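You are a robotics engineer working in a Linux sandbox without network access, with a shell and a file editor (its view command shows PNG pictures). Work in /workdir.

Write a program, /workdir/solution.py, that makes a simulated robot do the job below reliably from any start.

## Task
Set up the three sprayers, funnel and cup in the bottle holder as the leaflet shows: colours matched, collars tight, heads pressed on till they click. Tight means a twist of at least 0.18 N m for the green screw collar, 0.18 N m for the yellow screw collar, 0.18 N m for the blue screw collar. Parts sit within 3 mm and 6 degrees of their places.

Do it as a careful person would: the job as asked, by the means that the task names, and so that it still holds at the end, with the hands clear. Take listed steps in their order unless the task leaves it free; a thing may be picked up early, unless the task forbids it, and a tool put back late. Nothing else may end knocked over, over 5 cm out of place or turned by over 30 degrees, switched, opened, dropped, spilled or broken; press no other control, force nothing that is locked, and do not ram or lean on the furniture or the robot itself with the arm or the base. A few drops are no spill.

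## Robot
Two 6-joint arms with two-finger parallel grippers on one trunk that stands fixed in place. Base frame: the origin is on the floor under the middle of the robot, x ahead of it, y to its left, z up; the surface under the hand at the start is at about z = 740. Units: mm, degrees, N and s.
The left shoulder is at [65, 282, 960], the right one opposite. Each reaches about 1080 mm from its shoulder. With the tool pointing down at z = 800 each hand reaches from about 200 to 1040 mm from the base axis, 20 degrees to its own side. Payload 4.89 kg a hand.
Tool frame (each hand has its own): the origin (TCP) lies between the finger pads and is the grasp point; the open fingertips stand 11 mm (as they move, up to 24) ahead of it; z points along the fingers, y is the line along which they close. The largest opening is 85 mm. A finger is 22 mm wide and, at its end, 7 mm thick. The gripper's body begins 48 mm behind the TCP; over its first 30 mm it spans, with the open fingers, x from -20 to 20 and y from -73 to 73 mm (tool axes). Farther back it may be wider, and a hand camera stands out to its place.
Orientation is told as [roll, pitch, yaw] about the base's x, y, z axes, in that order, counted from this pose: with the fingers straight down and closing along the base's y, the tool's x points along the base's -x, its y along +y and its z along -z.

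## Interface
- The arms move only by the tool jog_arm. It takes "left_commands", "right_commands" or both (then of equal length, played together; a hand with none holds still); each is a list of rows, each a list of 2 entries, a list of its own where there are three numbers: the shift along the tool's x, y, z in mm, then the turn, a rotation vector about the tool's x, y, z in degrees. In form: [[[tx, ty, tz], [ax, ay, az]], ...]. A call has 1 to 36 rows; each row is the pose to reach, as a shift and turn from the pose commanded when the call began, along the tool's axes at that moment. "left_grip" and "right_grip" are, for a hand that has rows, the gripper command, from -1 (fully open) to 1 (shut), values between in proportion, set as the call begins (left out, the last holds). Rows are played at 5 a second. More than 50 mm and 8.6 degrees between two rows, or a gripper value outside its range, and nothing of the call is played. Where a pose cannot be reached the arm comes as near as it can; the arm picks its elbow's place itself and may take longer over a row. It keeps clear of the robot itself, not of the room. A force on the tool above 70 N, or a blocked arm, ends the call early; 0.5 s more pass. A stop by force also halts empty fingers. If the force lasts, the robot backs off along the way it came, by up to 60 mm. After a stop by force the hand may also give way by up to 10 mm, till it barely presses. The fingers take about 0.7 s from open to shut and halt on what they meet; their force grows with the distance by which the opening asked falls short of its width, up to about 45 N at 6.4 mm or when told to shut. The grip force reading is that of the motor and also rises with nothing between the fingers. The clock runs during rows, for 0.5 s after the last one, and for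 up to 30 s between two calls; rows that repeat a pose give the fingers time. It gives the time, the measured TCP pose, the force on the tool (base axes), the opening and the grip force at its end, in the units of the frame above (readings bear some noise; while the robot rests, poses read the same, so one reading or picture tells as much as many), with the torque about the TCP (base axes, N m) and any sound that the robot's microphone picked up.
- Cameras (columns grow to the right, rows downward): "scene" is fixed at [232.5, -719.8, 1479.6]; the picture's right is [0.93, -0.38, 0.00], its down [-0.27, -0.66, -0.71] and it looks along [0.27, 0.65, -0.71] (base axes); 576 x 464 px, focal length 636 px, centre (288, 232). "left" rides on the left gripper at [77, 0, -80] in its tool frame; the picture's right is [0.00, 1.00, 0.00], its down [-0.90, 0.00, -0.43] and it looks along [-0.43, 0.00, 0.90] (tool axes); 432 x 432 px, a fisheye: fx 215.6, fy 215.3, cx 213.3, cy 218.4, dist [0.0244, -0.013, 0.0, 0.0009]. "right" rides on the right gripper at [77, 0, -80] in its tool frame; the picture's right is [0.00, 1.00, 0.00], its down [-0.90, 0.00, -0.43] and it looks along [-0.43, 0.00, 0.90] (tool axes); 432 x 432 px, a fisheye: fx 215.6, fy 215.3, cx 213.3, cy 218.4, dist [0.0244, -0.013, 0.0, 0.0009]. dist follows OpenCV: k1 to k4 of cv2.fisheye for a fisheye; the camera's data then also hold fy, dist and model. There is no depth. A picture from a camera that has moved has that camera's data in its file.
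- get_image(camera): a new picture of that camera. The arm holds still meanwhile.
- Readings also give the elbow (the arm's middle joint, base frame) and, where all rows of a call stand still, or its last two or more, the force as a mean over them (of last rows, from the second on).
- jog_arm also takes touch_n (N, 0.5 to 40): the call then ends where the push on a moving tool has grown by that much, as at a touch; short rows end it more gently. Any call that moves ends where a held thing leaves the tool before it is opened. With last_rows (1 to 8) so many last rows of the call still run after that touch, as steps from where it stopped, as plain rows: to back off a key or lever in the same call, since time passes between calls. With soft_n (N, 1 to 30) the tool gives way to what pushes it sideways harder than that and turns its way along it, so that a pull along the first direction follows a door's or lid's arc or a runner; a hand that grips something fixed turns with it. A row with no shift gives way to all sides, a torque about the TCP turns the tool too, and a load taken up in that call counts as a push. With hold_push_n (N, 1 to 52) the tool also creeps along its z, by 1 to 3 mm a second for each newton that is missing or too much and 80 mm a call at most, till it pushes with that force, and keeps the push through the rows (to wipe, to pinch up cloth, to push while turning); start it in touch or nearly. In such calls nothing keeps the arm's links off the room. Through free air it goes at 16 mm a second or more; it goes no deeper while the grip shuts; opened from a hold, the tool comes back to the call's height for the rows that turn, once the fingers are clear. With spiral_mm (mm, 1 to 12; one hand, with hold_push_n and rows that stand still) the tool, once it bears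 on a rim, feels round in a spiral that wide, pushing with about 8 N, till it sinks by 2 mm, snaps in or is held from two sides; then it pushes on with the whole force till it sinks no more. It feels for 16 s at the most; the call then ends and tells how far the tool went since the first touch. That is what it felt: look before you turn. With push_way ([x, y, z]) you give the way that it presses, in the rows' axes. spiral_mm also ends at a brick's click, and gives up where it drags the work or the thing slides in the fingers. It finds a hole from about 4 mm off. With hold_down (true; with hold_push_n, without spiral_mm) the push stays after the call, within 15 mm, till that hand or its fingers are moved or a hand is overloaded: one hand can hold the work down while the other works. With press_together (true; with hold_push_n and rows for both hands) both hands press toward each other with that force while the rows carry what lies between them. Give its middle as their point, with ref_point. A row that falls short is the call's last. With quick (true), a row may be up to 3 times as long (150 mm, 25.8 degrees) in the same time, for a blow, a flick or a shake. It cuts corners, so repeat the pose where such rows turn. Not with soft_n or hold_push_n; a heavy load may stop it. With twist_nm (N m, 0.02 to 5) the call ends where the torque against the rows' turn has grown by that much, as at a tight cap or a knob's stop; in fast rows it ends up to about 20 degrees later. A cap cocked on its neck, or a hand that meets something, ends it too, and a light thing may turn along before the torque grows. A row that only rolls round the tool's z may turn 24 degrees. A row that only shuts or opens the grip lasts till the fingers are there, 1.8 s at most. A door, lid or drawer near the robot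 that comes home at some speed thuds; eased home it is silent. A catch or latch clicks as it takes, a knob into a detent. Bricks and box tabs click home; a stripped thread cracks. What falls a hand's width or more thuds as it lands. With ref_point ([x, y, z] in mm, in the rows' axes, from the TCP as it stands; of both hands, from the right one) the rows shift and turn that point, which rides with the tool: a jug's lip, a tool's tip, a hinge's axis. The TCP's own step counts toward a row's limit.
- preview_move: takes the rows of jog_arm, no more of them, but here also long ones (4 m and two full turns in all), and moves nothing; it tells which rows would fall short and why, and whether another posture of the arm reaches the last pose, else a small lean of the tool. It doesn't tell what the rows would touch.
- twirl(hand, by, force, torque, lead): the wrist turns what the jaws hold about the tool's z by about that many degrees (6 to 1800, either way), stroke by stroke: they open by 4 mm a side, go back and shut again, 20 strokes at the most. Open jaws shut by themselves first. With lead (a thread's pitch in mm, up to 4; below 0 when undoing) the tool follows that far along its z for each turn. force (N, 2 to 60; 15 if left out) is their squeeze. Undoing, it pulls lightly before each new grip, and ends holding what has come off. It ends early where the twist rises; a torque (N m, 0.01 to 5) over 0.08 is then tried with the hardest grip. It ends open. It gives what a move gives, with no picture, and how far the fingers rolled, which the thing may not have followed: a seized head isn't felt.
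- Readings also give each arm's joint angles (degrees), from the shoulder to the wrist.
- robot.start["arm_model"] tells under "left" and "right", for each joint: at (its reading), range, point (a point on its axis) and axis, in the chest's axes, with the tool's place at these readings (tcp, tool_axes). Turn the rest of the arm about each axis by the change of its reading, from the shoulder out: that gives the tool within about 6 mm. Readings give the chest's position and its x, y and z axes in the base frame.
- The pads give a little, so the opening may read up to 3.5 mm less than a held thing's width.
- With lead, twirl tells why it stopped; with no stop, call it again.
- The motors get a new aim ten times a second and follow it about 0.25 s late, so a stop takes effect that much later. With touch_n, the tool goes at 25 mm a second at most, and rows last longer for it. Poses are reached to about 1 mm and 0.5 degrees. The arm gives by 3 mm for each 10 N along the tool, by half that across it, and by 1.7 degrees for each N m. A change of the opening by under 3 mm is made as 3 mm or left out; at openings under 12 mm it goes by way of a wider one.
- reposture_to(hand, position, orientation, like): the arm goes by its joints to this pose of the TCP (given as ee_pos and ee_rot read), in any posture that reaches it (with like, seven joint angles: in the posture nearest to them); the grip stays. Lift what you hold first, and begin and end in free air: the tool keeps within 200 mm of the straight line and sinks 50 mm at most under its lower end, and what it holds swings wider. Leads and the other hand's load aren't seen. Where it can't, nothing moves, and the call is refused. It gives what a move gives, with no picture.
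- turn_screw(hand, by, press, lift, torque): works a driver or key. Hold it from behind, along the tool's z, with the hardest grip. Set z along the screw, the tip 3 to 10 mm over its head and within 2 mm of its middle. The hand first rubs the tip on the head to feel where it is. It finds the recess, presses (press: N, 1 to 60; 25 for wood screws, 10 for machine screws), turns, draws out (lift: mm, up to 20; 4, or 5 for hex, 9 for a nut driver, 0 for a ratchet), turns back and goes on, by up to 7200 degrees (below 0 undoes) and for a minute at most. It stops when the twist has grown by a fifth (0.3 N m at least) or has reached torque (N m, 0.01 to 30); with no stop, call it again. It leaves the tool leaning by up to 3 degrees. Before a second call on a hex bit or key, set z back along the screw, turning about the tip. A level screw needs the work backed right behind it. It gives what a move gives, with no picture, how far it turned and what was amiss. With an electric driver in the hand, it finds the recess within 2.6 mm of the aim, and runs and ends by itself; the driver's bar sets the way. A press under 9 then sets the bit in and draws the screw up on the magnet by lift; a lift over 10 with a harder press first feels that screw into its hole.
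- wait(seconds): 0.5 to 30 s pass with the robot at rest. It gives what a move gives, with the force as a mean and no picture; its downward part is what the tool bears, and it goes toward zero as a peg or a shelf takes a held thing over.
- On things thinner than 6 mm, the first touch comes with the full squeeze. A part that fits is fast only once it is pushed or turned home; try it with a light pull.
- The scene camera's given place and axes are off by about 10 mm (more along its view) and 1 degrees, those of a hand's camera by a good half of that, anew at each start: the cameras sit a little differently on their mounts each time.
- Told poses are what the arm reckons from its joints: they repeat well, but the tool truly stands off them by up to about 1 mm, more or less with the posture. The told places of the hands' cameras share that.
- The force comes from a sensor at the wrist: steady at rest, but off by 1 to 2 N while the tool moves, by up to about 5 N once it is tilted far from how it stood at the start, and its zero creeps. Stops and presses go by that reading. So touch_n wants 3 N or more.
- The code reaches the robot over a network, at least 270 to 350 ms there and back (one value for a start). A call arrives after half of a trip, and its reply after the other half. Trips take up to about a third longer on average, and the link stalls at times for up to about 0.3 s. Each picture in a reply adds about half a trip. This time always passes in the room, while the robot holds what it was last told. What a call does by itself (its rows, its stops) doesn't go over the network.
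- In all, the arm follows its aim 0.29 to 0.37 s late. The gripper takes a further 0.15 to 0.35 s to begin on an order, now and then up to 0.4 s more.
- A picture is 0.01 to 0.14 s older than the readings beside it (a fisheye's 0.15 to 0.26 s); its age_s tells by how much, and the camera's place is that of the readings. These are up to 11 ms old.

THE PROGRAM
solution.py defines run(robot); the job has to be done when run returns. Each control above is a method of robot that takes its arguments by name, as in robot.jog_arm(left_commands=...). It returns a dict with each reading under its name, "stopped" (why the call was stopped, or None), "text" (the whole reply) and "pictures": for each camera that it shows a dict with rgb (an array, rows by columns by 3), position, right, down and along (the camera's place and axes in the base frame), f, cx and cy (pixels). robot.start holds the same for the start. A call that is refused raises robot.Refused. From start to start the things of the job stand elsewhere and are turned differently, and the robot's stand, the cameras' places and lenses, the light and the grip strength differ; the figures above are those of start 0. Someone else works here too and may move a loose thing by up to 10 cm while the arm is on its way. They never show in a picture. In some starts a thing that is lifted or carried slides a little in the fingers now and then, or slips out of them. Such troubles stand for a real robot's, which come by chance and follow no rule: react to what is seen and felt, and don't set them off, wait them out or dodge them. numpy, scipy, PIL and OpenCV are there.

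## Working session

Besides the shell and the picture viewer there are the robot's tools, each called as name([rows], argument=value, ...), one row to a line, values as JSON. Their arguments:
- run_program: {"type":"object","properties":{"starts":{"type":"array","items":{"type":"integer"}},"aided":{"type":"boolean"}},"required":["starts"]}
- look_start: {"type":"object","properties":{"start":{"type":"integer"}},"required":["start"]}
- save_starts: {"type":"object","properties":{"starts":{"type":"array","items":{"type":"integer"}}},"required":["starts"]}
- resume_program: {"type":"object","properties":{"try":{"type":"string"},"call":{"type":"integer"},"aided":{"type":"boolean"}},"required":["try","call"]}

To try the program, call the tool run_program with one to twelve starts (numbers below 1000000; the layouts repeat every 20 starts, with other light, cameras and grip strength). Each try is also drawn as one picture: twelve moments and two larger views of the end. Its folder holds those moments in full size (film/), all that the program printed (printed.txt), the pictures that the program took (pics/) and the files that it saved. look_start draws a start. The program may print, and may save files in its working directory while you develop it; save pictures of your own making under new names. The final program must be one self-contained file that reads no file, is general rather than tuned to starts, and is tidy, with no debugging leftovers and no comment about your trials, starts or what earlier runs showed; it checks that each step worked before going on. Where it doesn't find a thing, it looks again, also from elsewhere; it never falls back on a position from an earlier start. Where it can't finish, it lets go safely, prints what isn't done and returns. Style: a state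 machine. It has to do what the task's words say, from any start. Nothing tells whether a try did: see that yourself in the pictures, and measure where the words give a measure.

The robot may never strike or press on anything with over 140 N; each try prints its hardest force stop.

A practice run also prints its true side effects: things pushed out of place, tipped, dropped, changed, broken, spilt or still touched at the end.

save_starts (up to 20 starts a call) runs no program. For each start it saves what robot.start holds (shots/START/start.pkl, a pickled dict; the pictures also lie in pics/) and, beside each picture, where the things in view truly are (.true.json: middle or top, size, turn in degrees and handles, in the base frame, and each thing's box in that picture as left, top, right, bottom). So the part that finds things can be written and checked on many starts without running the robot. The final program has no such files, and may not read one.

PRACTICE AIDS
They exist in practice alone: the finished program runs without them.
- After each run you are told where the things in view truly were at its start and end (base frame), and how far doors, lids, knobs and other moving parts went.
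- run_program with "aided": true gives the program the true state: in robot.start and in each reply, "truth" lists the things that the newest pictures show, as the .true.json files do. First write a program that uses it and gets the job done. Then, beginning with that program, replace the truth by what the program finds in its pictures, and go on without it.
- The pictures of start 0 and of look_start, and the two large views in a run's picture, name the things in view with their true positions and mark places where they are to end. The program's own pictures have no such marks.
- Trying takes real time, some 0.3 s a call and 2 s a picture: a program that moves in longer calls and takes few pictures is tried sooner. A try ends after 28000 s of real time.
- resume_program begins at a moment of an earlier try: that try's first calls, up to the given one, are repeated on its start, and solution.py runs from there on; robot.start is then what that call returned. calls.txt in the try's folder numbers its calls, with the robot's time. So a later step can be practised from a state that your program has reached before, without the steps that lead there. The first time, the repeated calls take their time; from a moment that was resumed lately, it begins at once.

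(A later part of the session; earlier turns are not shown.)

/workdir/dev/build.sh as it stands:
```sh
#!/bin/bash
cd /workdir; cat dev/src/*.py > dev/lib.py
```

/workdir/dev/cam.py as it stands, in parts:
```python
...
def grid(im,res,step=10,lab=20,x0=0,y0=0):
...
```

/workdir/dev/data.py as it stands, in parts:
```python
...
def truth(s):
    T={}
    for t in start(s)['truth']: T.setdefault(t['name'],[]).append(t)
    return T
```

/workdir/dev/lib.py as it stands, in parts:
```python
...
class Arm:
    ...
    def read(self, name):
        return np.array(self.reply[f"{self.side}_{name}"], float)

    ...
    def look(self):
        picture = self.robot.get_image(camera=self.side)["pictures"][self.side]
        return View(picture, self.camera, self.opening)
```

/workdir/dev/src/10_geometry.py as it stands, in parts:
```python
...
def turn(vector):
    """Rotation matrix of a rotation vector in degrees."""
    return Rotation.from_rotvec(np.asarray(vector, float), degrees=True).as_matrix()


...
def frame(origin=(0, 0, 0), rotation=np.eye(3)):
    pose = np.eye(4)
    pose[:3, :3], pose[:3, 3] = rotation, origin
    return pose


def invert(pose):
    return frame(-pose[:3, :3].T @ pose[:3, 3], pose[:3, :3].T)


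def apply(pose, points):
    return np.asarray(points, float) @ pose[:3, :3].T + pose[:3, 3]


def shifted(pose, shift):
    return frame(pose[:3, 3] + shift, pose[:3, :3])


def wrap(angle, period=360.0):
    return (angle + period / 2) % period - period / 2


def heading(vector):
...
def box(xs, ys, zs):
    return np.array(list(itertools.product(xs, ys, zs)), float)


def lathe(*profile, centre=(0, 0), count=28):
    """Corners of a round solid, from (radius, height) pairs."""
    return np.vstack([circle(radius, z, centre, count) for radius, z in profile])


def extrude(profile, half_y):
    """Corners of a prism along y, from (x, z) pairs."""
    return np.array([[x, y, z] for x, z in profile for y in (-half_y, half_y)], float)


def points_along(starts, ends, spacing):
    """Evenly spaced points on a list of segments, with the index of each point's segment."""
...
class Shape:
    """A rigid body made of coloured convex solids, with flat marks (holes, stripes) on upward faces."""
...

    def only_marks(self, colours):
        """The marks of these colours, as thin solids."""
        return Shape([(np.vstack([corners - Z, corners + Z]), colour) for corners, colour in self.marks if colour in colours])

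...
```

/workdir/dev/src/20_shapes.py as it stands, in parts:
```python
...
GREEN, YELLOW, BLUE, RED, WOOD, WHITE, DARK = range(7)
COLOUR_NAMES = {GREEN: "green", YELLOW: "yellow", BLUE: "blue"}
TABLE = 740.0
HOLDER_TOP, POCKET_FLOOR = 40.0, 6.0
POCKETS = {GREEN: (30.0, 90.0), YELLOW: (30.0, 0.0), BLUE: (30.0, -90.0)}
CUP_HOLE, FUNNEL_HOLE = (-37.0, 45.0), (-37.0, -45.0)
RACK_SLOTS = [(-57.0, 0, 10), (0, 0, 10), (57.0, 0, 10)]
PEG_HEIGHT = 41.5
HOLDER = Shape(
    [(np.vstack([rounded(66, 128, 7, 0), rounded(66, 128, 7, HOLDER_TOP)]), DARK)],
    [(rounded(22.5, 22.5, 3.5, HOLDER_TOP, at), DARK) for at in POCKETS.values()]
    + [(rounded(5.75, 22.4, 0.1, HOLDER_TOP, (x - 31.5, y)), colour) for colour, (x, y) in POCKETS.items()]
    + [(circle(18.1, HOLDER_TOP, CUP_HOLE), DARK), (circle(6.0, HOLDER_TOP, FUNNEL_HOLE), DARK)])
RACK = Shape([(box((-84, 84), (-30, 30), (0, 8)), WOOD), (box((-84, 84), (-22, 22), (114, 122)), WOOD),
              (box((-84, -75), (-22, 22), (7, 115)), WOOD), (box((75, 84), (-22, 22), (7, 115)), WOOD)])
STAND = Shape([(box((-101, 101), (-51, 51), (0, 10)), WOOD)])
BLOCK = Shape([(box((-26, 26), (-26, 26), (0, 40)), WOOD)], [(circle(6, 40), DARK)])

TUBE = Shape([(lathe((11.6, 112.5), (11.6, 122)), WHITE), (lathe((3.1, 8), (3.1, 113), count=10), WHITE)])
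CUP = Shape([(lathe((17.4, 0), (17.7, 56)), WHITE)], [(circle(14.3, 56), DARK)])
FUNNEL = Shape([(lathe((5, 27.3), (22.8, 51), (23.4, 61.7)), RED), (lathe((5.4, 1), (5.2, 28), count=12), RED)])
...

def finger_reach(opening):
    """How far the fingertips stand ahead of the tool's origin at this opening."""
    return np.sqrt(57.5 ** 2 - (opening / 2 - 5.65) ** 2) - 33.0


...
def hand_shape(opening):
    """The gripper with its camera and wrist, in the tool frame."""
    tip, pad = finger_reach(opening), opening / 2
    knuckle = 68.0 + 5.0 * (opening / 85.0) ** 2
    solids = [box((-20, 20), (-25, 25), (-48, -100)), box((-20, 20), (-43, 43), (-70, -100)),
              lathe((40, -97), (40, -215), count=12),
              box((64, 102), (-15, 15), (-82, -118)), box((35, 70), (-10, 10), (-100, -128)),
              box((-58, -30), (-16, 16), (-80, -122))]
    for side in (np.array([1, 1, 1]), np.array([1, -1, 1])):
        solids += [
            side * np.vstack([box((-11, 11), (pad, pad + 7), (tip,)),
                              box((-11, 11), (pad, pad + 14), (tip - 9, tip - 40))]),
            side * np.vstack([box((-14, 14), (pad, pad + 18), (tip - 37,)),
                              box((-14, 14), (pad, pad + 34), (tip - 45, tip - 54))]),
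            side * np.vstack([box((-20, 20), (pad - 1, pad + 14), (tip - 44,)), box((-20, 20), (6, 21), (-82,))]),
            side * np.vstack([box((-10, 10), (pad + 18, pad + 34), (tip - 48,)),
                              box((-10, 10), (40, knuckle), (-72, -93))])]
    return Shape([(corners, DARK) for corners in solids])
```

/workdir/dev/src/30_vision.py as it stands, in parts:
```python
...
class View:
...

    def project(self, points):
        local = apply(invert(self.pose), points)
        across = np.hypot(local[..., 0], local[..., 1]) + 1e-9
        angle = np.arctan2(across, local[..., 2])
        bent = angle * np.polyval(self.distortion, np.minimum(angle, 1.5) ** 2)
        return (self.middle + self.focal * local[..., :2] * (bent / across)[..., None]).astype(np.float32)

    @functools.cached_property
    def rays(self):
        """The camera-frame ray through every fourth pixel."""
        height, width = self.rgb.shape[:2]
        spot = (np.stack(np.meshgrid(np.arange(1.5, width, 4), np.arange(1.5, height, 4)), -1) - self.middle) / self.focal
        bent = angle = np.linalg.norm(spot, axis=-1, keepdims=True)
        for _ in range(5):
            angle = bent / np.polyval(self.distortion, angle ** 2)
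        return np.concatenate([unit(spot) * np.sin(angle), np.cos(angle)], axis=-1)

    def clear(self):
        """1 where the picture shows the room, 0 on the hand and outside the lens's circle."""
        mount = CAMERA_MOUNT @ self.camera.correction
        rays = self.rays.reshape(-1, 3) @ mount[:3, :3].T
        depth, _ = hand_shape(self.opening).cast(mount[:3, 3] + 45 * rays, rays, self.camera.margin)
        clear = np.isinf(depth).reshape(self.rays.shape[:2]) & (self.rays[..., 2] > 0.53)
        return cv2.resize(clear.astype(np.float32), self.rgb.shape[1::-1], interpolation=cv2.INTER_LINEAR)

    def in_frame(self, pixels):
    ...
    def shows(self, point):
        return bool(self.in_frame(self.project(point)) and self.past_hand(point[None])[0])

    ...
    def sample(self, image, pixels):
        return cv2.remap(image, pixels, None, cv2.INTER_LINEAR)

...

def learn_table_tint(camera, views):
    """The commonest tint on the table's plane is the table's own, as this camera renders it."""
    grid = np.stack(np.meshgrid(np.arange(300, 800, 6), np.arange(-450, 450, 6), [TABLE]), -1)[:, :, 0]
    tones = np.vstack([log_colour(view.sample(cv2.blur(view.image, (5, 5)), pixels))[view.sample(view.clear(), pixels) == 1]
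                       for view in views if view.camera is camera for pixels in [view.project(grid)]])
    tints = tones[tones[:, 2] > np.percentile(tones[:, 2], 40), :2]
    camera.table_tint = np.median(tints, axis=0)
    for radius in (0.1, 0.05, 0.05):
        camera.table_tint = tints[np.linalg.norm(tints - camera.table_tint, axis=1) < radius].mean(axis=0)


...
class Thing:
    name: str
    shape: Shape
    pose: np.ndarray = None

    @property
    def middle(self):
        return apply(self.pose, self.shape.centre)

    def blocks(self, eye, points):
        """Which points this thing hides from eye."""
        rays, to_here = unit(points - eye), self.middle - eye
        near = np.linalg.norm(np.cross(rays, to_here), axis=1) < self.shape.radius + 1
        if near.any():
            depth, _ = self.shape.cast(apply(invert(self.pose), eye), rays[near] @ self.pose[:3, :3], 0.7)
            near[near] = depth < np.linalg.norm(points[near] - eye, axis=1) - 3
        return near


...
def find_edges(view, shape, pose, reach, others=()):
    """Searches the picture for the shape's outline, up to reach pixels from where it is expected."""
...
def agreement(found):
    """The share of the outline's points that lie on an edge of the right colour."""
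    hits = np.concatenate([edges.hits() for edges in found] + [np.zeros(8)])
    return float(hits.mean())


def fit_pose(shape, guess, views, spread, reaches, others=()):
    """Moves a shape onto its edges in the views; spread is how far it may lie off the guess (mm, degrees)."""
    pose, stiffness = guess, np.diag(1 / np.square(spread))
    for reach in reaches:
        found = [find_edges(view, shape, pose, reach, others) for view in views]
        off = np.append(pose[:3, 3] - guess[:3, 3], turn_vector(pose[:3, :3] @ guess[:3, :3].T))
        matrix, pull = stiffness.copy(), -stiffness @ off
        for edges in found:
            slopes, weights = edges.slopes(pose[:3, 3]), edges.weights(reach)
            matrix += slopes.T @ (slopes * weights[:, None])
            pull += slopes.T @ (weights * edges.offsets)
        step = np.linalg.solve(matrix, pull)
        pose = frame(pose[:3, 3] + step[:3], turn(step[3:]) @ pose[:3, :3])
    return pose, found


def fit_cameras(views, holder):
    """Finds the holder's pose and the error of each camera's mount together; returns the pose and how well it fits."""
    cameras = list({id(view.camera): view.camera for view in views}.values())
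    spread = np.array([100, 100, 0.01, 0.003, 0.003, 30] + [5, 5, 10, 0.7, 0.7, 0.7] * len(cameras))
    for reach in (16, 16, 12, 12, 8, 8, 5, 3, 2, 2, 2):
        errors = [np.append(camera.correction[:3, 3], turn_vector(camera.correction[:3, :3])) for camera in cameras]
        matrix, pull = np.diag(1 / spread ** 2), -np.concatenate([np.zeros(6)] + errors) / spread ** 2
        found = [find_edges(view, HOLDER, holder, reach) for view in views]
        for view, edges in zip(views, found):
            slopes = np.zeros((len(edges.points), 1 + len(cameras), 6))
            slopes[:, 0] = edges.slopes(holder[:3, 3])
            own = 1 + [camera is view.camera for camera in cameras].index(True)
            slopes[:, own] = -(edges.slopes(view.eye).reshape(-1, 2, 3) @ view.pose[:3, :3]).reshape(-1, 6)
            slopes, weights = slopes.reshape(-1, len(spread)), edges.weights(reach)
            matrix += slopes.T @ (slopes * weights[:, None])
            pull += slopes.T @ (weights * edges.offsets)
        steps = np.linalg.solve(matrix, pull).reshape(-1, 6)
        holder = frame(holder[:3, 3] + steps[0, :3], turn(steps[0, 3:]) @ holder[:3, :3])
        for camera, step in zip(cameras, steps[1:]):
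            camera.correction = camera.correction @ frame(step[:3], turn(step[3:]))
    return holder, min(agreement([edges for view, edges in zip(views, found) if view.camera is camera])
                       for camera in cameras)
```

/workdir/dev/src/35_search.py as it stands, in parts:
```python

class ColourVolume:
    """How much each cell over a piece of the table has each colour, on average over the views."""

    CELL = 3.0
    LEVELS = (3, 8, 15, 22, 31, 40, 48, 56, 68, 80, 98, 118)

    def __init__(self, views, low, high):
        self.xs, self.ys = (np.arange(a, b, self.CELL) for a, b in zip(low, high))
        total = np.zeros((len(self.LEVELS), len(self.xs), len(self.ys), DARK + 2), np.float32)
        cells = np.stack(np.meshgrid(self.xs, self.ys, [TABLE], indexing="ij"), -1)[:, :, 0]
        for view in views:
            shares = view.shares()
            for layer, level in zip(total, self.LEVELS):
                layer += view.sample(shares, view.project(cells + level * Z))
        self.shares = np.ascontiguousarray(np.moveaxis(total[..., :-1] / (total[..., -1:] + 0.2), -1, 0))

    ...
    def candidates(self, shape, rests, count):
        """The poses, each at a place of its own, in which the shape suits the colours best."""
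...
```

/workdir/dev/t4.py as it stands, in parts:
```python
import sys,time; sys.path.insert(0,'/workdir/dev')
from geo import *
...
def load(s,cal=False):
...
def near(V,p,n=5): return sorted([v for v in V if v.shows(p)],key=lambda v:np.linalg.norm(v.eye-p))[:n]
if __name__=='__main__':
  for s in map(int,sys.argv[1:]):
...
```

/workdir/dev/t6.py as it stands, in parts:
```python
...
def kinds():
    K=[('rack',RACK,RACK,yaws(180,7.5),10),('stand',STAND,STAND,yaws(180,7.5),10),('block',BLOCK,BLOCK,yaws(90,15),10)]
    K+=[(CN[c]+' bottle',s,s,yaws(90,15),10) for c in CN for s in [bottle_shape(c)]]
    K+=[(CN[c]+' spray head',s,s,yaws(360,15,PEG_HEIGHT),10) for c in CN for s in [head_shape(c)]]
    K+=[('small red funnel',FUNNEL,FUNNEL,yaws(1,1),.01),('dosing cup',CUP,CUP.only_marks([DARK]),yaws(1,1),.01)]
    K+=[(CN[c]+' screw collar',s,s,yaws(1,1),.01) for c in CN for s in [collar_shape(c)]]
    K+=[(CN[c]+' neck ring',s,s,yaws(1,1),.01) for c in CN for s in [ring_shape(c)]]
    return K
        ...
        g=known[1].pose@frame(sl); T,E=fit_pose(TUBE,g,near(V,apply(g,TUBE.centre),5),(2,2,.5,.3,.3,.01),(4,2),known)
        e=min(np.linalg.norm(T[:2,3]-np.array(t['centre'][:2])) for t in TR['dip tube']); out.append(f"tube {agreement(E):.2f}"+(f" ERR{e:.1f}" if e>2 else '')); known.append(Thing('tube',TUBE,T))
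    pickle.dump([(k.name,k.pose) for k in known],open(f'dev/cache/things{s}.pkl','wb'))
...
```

View /workdir/v/m.png

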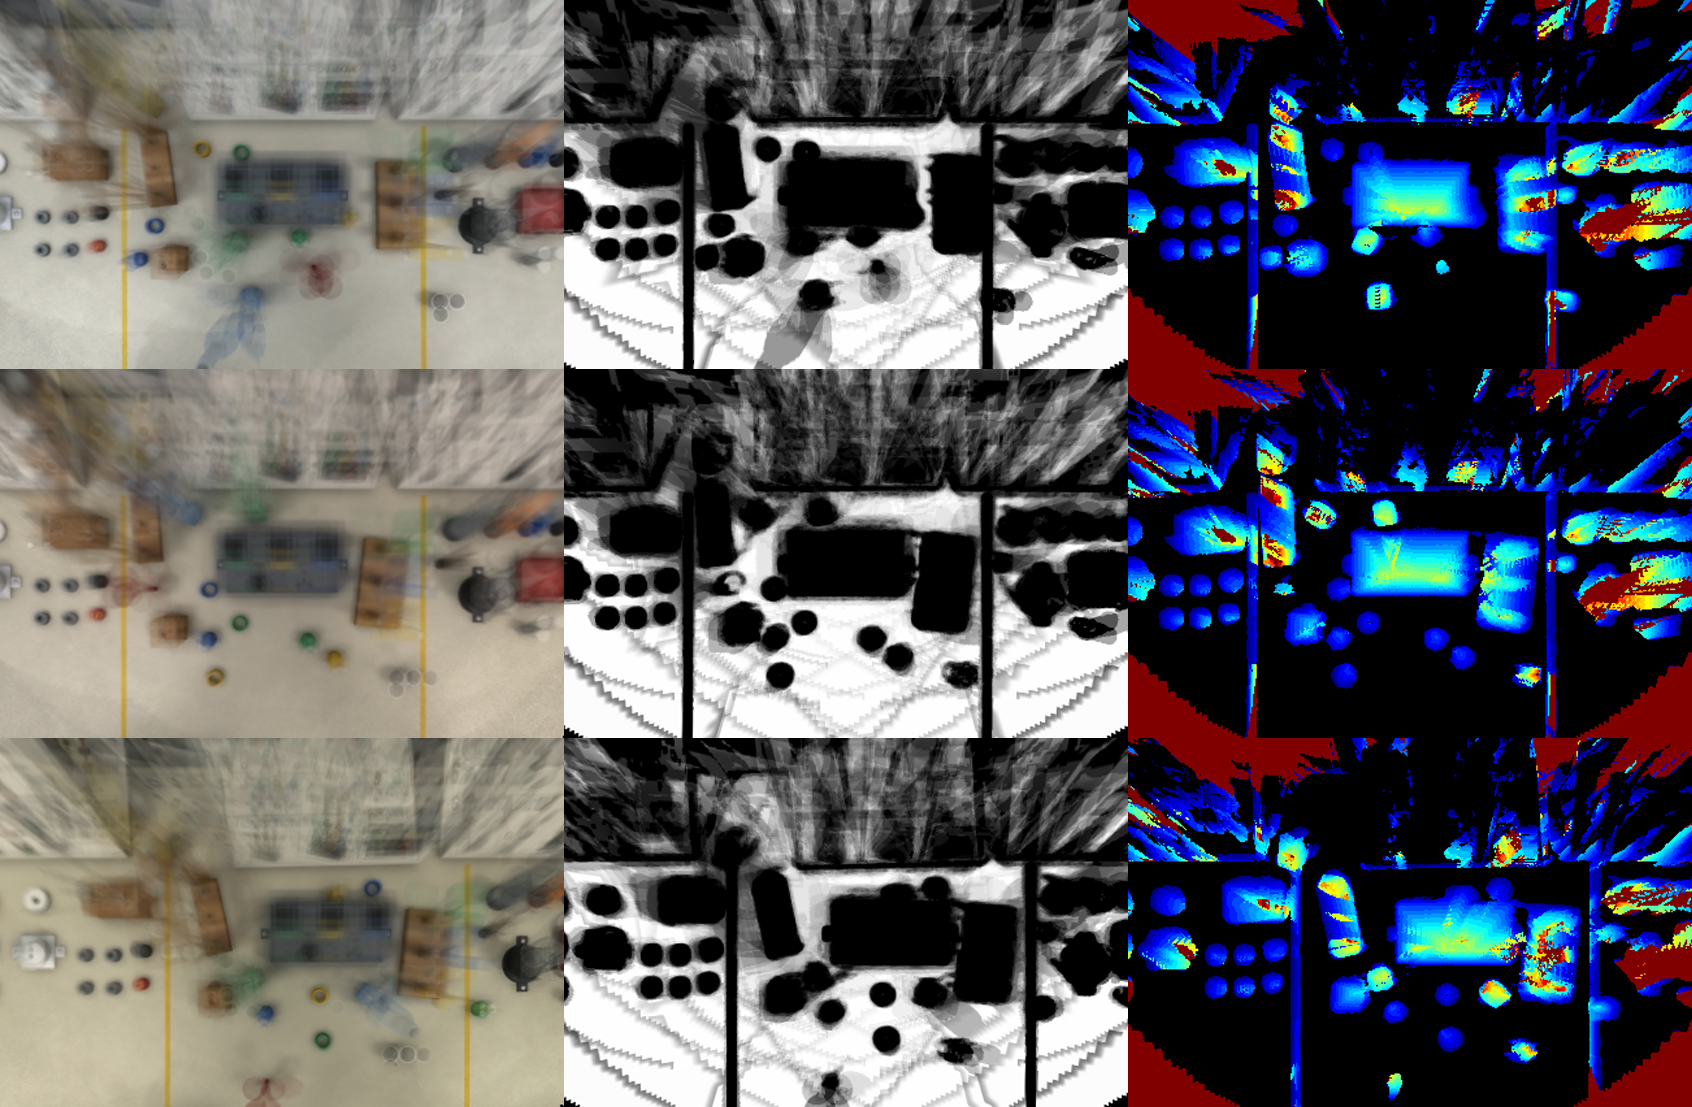

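```bash
cd /workdir; python3 - <<'EOF'
s=open('/workdir/dev/src/10_geometry.py').read()
s=s.replace('''def shifted(pose, shift):
    return frame(pose[:3, 3] + shift, pose[:3, :3])
''','''def shifted(pose, shift):
    return frame(pose[:3, 3] + shift, pose[:3, :3])


def turned(pose, vector, pivot):
    """The pose after a turn about a point."""
    return frame(pivot, turn(vector)) @ shifted(pose, -np.asarray(pivot))
''')
s=s.replace('''    def only_marks(''','''    @functools.cached_property
    def skin(self):
        """Points spread over the body's surface."""
        hulls = [ConvexHull(corners) for corners in self.corners]
        starts = np.vstack([hull.points[hull.simplices].reshape(-1, 3) for hull in hulls])
        ends = np.vstack([hull.points[np.roll(hull.simplices, 1, axis=1)].reshape(-1, 3) for hull in hulls])
        points = np.vstack([self.points, points_along(starts, ends, 4.0)[0]])
        points = points[self.gap(points) > -1]
        return points[np.unique(np.round(points / 7), axis=0, return_index=True)[1]]

    def only_marks(''')
open('/workdir/dev/src/10_geometry.py','w').write(s)

s=open('/workdir/dev/src/20_shapes.py').read()
s=s.replace('''
TUBE = Shape''','''LEAFLET = Shape([(extrude([(0, 0), (152, 264), (160, 264), (160, 0)], 212), WHITE)])
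TABLETOP = Shape([(box((100, 1300), (-1200, 1200), (-50, 0)), WHITE)])

TUBE = Shape''')
s=s.replace('''def finger_reach''','''@dataclass(frozen=True)
class Kind:
    """How a kind of part is gripped, and how high over the table its foot is on the way in."""
    name: str
    width: float  # between the fingers
    hold: float  # height on its axis where the fingers grip
    floor: float  # height on its axis that the fingertips stay above
    sides: int  # how often it looks the same in one turn about its axis; 0 if it is round
    entry: float  # where it begins to go in
    seat: float  # where it comes to rest


FUNNELS = Kind("funnel", 48, 56, 43, 0, HOLDER_TOP, 11)
CUPS = Kind("cup", 35, 48, 37, 0, HOLDER_TOP, POCKET_FLOOR)
BOTTLES = Kind("bottle", 44, 80, 64, 4, HOLDER_TOP, POCKET_FLOOR)
RINGS = Kind("neck ring", 35, 6, 1.6, 0, 127, 104)
TUBES = Kind("dip tube", 24, 118, 114, 0, 127, 14.5)
COLLARS = Kind("screw collar", 33, 14, 5, 0, 136.5, 124)
HEADS = Kind("spray head", 22, 31, 19, 1, 151.5, 142.5)
LEAFLET_STEPS = [(FUNNELS, CUPS), (BOTTLES,), (RINGS,), (TUBES,), (COLLARS,), (HEADS,)]

NOZZLE_HEADING = -90.0
TIGHT_COLLAR, THREAD_LEAD, COLLAR_TWIST = 117.0, 3.0, 0.25


def finger_reach''')
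s=s.replace('''lathe((40, -97), (40, -215), count=12),''','''lathe((40, -97), (40, -200), count=12), lathe((60, -195), (60, -290), count=8),''')
open('/workdir/dev/src/20_shapes.py','w').write(s)

s=open('/workdir/dev/src/30_vision.py').read()
a=s.index("def fit_pose("); b=s.index("def fit_cameras(")
s=s[:a]+'''def fit_pose(shape, guess, views, spread, reaches, others=(), about=None):
    """Moves a shape onto its edges in the views.

    spread tells how far it may lie off the guess (mm, degrees), along and around the axes of the frame about.
    """
    about = frame(guess[:3, 3]) if about is None else about
    axes, stiffness = about[:3, :3], 1 / np.square(spread)
    pose, off = guess, np.zeros(6)
    for reach in reaches:
        found = [find_edges(view, shape, pose, reach, others) for view in views]
        matrix, pull = np.diag(stiffness), -stiffness * off
        for edges in found:
            slopes = (edges.slopes(apply(about, off[:3])).reshape(-1, 2, 3) @ axes).reshape(-1, 6)
            weights = edges.weights(reach)
            matrix = matrix + slopes.T @ (slopes * weights[:, None])
            pull = pull + slopes.T @ (weights * edges.offsets)
        off = off + np.linalg.solve(matrix, pull)
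        pose = about @ frame(off[:3], turn(off[3:])) @ invert(about) @ guess
    return pose, found


'''+s[b:]
s=s.replace('''

def learn_table_tint''','''
    def bare(self):
        """1 where the picture shows the plain table."""
        tone = self.tone(cv2.GaussianBlur(self.image, (0, 0), 1.5))
        plain = (np.hypot(tone[..., 0], tone[..., 1]) < 0.06) & (np.hypot(*np.gradient(tone[..., 2])) < 0.025)
        return cv2.erode((plain & (tone[..., 2] > -1.0)) * self.clear(), np.ones((3, 3)))


def table_grid(xs, ys):
    return np.stack(np.meshgrid(xs, ys, [TABLE], indexing="ij"), -1)[:, :, 0]


def learn_table_tint''',1)
s=s.replace("grid = np.stack(np.meshgrid(np.arange(300, 800, 6), np.arange(-450, 450, 6), [TABLE]), -1)[:, :, 0]","grid = table_grid(np.arange(300, 800, 6), np.arange(-450, 450, 6))")
s=s.replace('''    pose: np.ndarray = None

    @property''','''    pose: np.ndarray = None
    sides: int = 0
    missing: bool = True

    @property''')
s=s.replace('''    def blocks(self''','''    def gap(self, points, limit):
        """The least distance of the points from this thing, up to limit."""
        near = points[np.sum((points - self.middle) ** 2, axis=1) < (self.shape.radius + limit) ** 2]
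        return min(self.shape.gap(apply(invert(self.pose), near)).min(), limit) if len(near) else limit

    def blocks(self''')
open('/workdir/dev/src/30_vision.py','w').write(s)

s=open('/workdir/dev/src/35_search.py').read()
s=s.replace('''cells = np.stack(np.meshgrid(self.xs, self.ys, [TABLE], indexing="ij"), -1)[:, :, 0]''','cells = table_grid(self.xs, self.ys)')
s+='''

class BareTable:
    """Where the views show the plain table; whatever hides it from all of them may be in the way."""

    CELL = 4.0

    def __init__(self, views):
        self.cells = table_grid(np.arange(WORK_LOW[0], WORK_HIGH[0], self.CELL), np.arange(-700, 700, self.CELL))
        self.views, self.bare = views, [view.bare() for view in views]
        self.seen = sum(view.sample(view.clear(), view.project(self.cells)) for view in views)
        self.votes = self.count(0)

    def count(self, height):
        return sum(view.sample(bare, view.project(self.cells + height * Z)) for view, bare in zip(self.views, self.bare))

    def leaflets(self, holder):
        """The poses of the leaflet behind the holder and of its neighbours: the bare table ends at their feet."""
        share = self.votes / (self.seen + 0.5)
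        edge = np.roll(share, 3, axis=0) * (self.votes < 1.5) - 0.1 * (self.seen > 2)
        along = np.arange(-210, 211, self.CELL)[:, None] * Y

        def score(pose):
            at = (apply(pose, along) - self.cells[0, 0])[:, :2] / self.CELL
            return ndimage.map_coordinates(edge, at.T, order=1).sum()

        poses = []
        for sideways in (np.arange(-40, 41, 8), np.arange(430, 720, 12), -np.arange(430, 720, 12)):
            tried = [holder @ frame((x, y, 0), turn(yaw * Z))
                     for x in np.arange(100, 260, 4) for y in sideways for yaw in np.arange(-6, 7, 1.5)]
            best = max(tried, key=score)
            if score(best) > 8:
                poses.append(best)
        return poses


class Clutter:
    """The room that things of other jobs may take up, as distances on a grid."""

    LAYER, TOP = 8.0, 280.0

    def __init__(self, table, known):
        self.origin = table.cells[0, 0]
        self.step = np.array([table.CELL, table.CELL, self.LAYER])
        hidden = (table.votes < 1.5) & (table.seen > 2.5)
        for thing in known:
            footprint = cv2.convexHull(self.index(apply(thing.pose, thing.shape.points))[:, 1::-1].astype(np.int32))
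            covered = cv2.fillConvexPoly(np.zeros(hidden.shape, np.uint8), footprint, 1)
            hidden &= ndimage.distance_transform_edt(covered == 0) * table.CELL > 22
        layers = [ndimage.binary_opening(hidden, np.ones((7, 7)))]
        for height in np.arange(self.LAYER, self.TOP, self.LAYER):
            layers.append(layers[-1] & (table.count(height) < 1.5))
        taken = np.dstack(layers)
        self.distances = (ndimage.distance_transform_edt(~taken, self.step)
                          - ndimage.distance_transform_edt(taken, self.step)).astype(np.float32)

    def index(self, points):
        return (points - self.origin) / self.step

    def gap(self, points, limit):
        return min(ndimage.map_coordinates(self.distances, self.index(points).T, order=1, cval=limit).min(), limit)
'''
s=s.replace('''

class ColourVolume:''','''

WORK_LOW, WORK_HIGH = np.array([220.0, -620.0]), np.array([1080.0, 620.0])


class ColourVolume:''',1)
open('/workdir/dev/src/35_search.py','w').write(s)
EOF
cat > dev/src/40_world.py <<'EOF'


# ---------------------------------------------------------------- what is known of the table

FOUND = 0.45


@dataclass(eq=False)
class Part(Thing):
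    kind: Kind = None
    colour: int = None
    done: bool = False
    tries: int = 0

    @property
    def spot(self):
        """Its place in the holder, from above."""
        return {FUNNELS: FUNNEL_HOLE, CUPS: CUP_HOLE}.get(self.kind) or POCKETS[self.colour]


def make_parts():
    """All parts, the large ones first: that is the order in which they are told apart."""
    def coloured(kind, shape_of):
        return [Part(f"{name} {kind.name}", shape_of(colour), sides=kind.sides, kind=kind, colour=colour)
                for colour, name in COLOUR_NAMES.items()]

    return (coloured(BOTTLES, bottle_shape) + coloured(HEADS, head_shape)
            + [Part("funnel", FUNNEL, kind=FUNNELS), Part("cup", CUP, kind=CUPS)]
            + coloured(COLLARS, collar_shape) + coloured(RINGS, ring_shape) + coloured(TUBES, lambda colour: TUBE))


def spins(sides, height=0.0, step=15.0):
    """The upright poses, at this height, in which a thing with so many like sides looks different."""
    return [frame(height * Z, turn(yaw * Z)) for yaw in (np.arange(0, 360 / sides, step) if sides else [0])]


def nearest_views(views, point, count):
    return sorted((view for view in views if view.shows(point)), key=lambda view: np.linalg.norm(view.eye - point))[:count]


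class World:
    def __init__(self):
        self.table = Thing("table", TABLETOP, frame(TABLE * Z))
        self.holder = Thing("holder", HOLDER, sides=1)
        self.rack = Thing("tube rack", RACK, sides=2)
        self.stands = [self.rack, Thing("head stand", STAND, sides=2), Thing("funnel block", BLOCK, sides=4)]
        self.parts = make_parts()
        self.leaflets, self.clutter = [], None

    def things(self, *left_out):
        return [thing for thing in [self.holder] + self.stands + self.parts + self.leaflets
                if thing.pose is not None and thing not in left_out]

    def part(self, kind, colour):
        return next(part for part in self.parts if part.kind is kind and part.colour == colour)

    def seat(self, part, height=None):
        """The part's pose in the holder."""
        height = part.kind.seat if height is None else height
        return self.holder.pose @ frame((*part.spot, height), turn(NOZZLE_HEADING * Z))

    def support(self, point):
        """The height over the table of what would bear a thing that stands at this point."""
        local = apply(invert(self.holder.pose), point)[:2]
        if min(np.linalg.norm(local - spot) for spot in [*POCKETS.values(), CUP_HOLE, FUNNEL_HOLE]) < 14:
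            return POCKET_FLOOR
        tops = [thing.shape.points[:, 2].max() for thing in [self.holder] + self.stands[1:] if thing.pose is not None
                and thing.gap(np.array([[*point[:2], TABLE + 5]]), 1) < 0]
        return max(tops, default=0.0)

    def guesses(self, thing, volume):
        """Poses worth a closer look."""
        if thing in self.stands:
            return volume.candidates(thing.shape, spins(thing.sides, step=7.5), 3)
        if thing.kind is TUBES:
            return [self.rack.pose @ frame(slot) for slot in RACK_SLOTS if self.rack.pose is not None]
        if thing.kind is HEADS:
            poses = volume.candidates(thing.shape, spins(1, PEG_HEIGHT), 3)
            return poses + [turned(pose, 180 * Z, apply(pose, 7 * X)) for pose in poses]
        sign = CUP.only_marks([DARK]) if thing.kind is CUPS else thing.shape
        poses = volume.candidates(sign, spins(thing.sides) + spins(thing.sides, HOLDER_TOP), 6)
        return [frame((*pose[:2, 3], TABLE + self.support(pose[:3, 3]))) @ spin
                for pose in poses for spin in spins(thing.sides, step=30)]

    def measure(self, thing, guess, views, loose):
        """The thing's pose near a guess, and how well it agrees with the views; loose is how far off the guess may be."""
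        views = nearest_views(views, apply(guess, thing.shape.centre), 4)
        if not views:
            return guess, 0.0
        spread = (loose, loose, 0.05 if len(views) < 3 else 0.3, 0.02, 0.02, 2 * loose if thing.sides else 0.01)
        reach = np.clip(1.2 * loose * views[0].focal[0] / np.linalg.norm(views[0].eye - guess[:3, 3]), 2, 10).round()
        others = [other for other in self.things(thing) if not other.missing]
        pose, found = fit_pose(thing.shape, guess, views, spread, (reach, reach // 2 + 1, 2, 2), others)
        return pose, agreement(found)

    def search(self, thing, views, volume):
        """Looks for a missing thing among those that are not accounted for."""
        taken = [other for other in self.things(thing, self.holder, self.rack) if not other.missing]
        guesses = [guess for guess in self.guesses(thing, volume)
                   if all(other.gap(apply(guess, [thing.shape.centre]), 5) > 2 for other in taken)]
        pose, score = max((self.measure(thing, guess, views, 7) for guess in guesses), key=lambda fit: fit[1],
                          default=(None, 0.0))
        if score > FOUND:
            thing.pose, thing.missing = self.measure(thing, pose, views, 3)[0], False
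        return score

    def take_stock(self, views, low=WORK_LOW, high=WORK_HIGH):
        """Searches this piece of the table for whatever is missing."""
        volume = ColourVolume(views, np.maximum(low, WORK_LOW), np.minimum(high, WORK_HIGH))
        for thing in self.stands + self.parts:
            if thing.missing:
                self.search(thing, views, volume)

    def map_clutter(self, views):
        table = BareTable(views)
        self.leaflets = [Thing("leaflet", LEAFLET, pose, missing=False) for pose in table.leaflets(self.holder.pose)]
        self.clutter = Clutter(table, self.things())

    def crowding(self, points, room, *left_out):
        """0 if the points keep this much room from everything, more if not, and inf if they hit a known thing."""
        gaps = np.array([thing.gap(points, room) for thing in self.things(*left_out)])
        if min(gaps.min(), points[:, 2].min() - TABLE) < 0.5:
            return np.inf
        if self.clutter is not None:
            gaps = np.append(gaps, self.clutter.gap(points, room))
        return float(np.sum((1 - gaps / room) ** 2))
EOF
python3 - <<'EOF'
s=open('/workdir/dev/src/40_world.py').read()
s=s.replace('''        self.table = Thing("table", TABLETOP, frame(TABLE * Z))\n''','')
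open('/workdir/dev/src/40_world.py','w').write(s)
s=open('/workdir/dev/src/20_shapes.py').read()
s=s.replace('''TABLETOP = Shape([(box((100, 1300), (-1200, 1200), (-50, 0)), WHITE)])\n''','')
open('/workdir/dev/src/20_shapes.py','w').write(s)
EOF
bash dev/build.sh
cat > dev/t9.py <<'EOF'
import sys,time; sys.path.insert(0,'/workdir/dev')
from t4 import *
def tname(p): return {'funnel':'small red funnel','cup':'dosing cup'}.get(p.name,'dip tube' if p.kind is TUBES else p.name)
def topmap(W,V):
    xs=np.arange(1100,220,-3.); ys=np.arange(650,-650,-3.); cells=table_grid(xs,ys); C=[v.clear() for v in V]
    c=sum(v.sample(b,v.project(cells)) for v,b in zip(V,C)); col=sum(v.sample(v.image*b[...,None],v.project(cells)) for v,b in zip(V,C))/(c[...,None]+1e-3)
    im=np.clip(col[...,::-1]*1.3,0,255).astype(np.uint8).copy()
    h=(W.clutter.distances<0).sum(2)*8.; ix=W.clutter.index(cells); hh=ndimage.map_coordinates(h,[ix[...,0],ix[...,1]],order=0)
    im[hh>0]=cv2.applyColorMap(np.clip(hh,0,255).astype(np.uint8),cv2.COLORMAP_JET)[hh>0]
    for t in W.things():
        p=apply(t.pose,t.shape.points); q=np.stack([(650-p[:,1])/3,(1100-p[:,0])/3],1); cv2.polylines(im,[cv2.convexHull(q.round().astype(np.int32))],True,(255,0,255),1)
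    return im
if __name__=='__main__':
  for s in map(int,sys.argv[1:]):
    t=time.time(); cams,SV,CV,H=load(s,True); V=SV+CV; TR=data.truth(s)
    W=World(); W.holder.pose=H; W.holder.missing=False
    vol=ColourVolume(V,WORK_LOW,WORK_HIGH); out=[]
    for th in W.stands+W.parts:
        q=W.search(th,V,vol); e=0
        if isinstance(th,Part) and tname(th) in TR and th.pose is not None:
            c=apply(th.pose,[11.2 if th.kind is HEADS else 0,0,0]); e=min(np.linalg.norm(c[:2]-t['centre'][:2]) for t in TR[tname(th)])
        out.append(f"{q*100:.0f}"+(f"({th.name} ERR{e:.1f})" if e>2 else '')+(f"({th.name} MISSING)" if th.missing else ''))
    t1=time.time(); W.map_clutter(V)
    pickle.dump(W,open(f'dev/cache/world{s}.pkl','wb')); cv2.imwrite(f'v/map{s}.png',topmap(W,V))
    print(s,round(t1-t),round(time.time()-t1),'s',' '.join(out),[tuple((invert(H)@l.pose)[:2,3].round().tolist()) for l in W.leaflets],flush=True)
EOF
export OMP_NUM_THREADS=1 OPENBLAS_NUM_THREADS=1; (python3 dev/t9.py $(seq 20 29) > v/a.txt 2>&1 & python3 dev/t9.py $(seq 30 39) > v/b.txt 2>&1; wait); cat v/a.txt v/b.txt; python3 dev/mont.py v/m.png v/map{20..39}.png -c 4
```

```text
/workdir/dev/lib.py:620: RuntimeWarning: invalid value encountered in divide
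  kernel = (inside / inside.sum() - around / around.sum()).reshape(cells.shape[:3]).astype(np.float32)
20 25 13 s 89 74 71 81 92 84 87 85 91 93 0(cup MISSING) 89 86 94 93 88 88 78 75 70 [(172.0, 8.0), (172.0, 646.0), (172.0, -442.0)]
21 23 12 s 90 81 66 84 81 92 85 85 91 88 0(cup MISSING) 97 91 95 91 83 88 83 75 71 [(176.0, -40.0), (172.0, 658.0), (172.0, -454.0)]
22 22 12 s 88 64 69 79 89 87 85 82 89 96 0(cup MISSING) 94 87 91 91 82 89 85 82 69 [(164.0, 0.0), (172.0, 646.0), (172.0, -430.0)]
23 26 10 s 91 75 73 81 80 88 85 82 88 94 0(cup MISSING) 96 92 90 87 85 84 78 70 60 [(176.0, 0.0), (160.0, 634.0), (172.0, -454.0)]
24 23 13 s 90 68 68 80 88 87 88 80 86 94 0(cup MISSING) 95 92 96 81 85 95 71 70 61 [(176.0, -40.0), (172.0, 646.0), (168.0, -430.0)]
25 23 10 s 90 63 57 78 89 87 93 92 95 93 0(cup MISSING) 94 87 95 81 90 92 86 76 73 [(176.0, -8.0), (180.0, -634.0)]
26 25 13 s 85 66 60 74 83 88 86 78 89 90 0(cup MISSING) 95 80 95 91 80 93 74 70 65 [(176.0, 8.0)]
27 25 12 s 82 73 54 74 86 87 91 73 83 95 0(cup MISSING) 92 94 95 81 87 88 66 63 55 [(172.0, 8.0), (160.0, 706.0)]
28 24 13 s 86 62 56 82 79 82 64 88 90 96 0(cup MISSING) 89 91 95 90 73 94 81 72 64 [(168.0, 32.0), (160.0, 682.0)]
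29 22 11 s 82 75 52 82 36(yellow bottle MISSING) 80 89 81 91 92 0(cup MISSING) 90 78 94 88 85 94 82 71 62 [(156.0, -8.0), (172.0, 646.0), (168.0, -430.0)]
/workdir/dev/lib.py:620: RuntimeWarning: invalid value encountered in divide
  kernel = (inside / inside.sum() - around / around.sum()).reshape(cells.shape[:3]).astype(np.float32)
30 26 14 s 89 73 59 82 83 90 89 85 87 91 0(cup MISSING) 96 89 86 93 80 93 81 65 59 [(164.0, -8.0), (176.0, 646.0), (172.0, -430.0)]
31 23 12 s 89 48 64 78 86 85 83 83 90 97 0(cup MISSING) 92 90 88 76 84 91 84 71 53 [(176.0, 8.0), (156.0, 718.0), (172.0, -454.0)]
32 23 12 s 84 75 61 86 86 89 81 85 91 73 0(cup MISSING) 97 93 96 94 83 94 76 75 73 [(172.0, 0.0), (176.0, 718.0), (156.0, -550.0)]
33 24 11 s 89 72 58 43(green bottle MISSING) 94 84 88 88 87 93 0(cup MISSING) 90 87 94 85 88 90 85 71 66 [(172.0, -40.0), (176.0, 646.0), (172.0, -454.0)]
34 22 13 s 92 76 60 74 63(yellow bottle ERR2.7) 89 89 90 87 97 0(cup MISSING) 86 93 92 88 83 92 85 84 83 [(172.0, -40.0), (168.0, 610.0), (164.0, -430.0)]
35 22 10 s 89 76 57 86 76 86 86 84 90 96 0(cup MISSING) 88 88 96 93 84 97 80 72 59 [(164.0, -16.0), (176.0, 658.0), (172.0, -430.0)]
36 24 14 s 87 61 60 78 94 86 88 72(yellow spray head ERR2.3) 87 97 0(cup MISSING) 91 91 94 91 85 92 84 81 61 [(164.0, 40.0)]
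37 24 13 s 86 65 45(funnel block MISSING) 78 90 68 93 84(yellow spray head ERR2.7) 92 91 0(cup MISSING) 94 93 94 93 89 87 76 67 62 [(148.0, 16.0), (172.0, 646.0)]
38 26 12 s 87 69 68 86 84 90 86 84 91 95 0(cup MISSING) 92 92 95 80 80 94 85 83 73 [(168.0, -8.0), (172.0, 646.0), (172.0, -430.0)]
39 22 10 s 51 60 67 85 82 89(blue bottle ERR2.7) 87 82 88 85 0(cup MISSING) 93 93 91 74 79 87 81 75 74 [(176.0, 0.0), (168.0, 646.0), (172.0, -454.0)]
```

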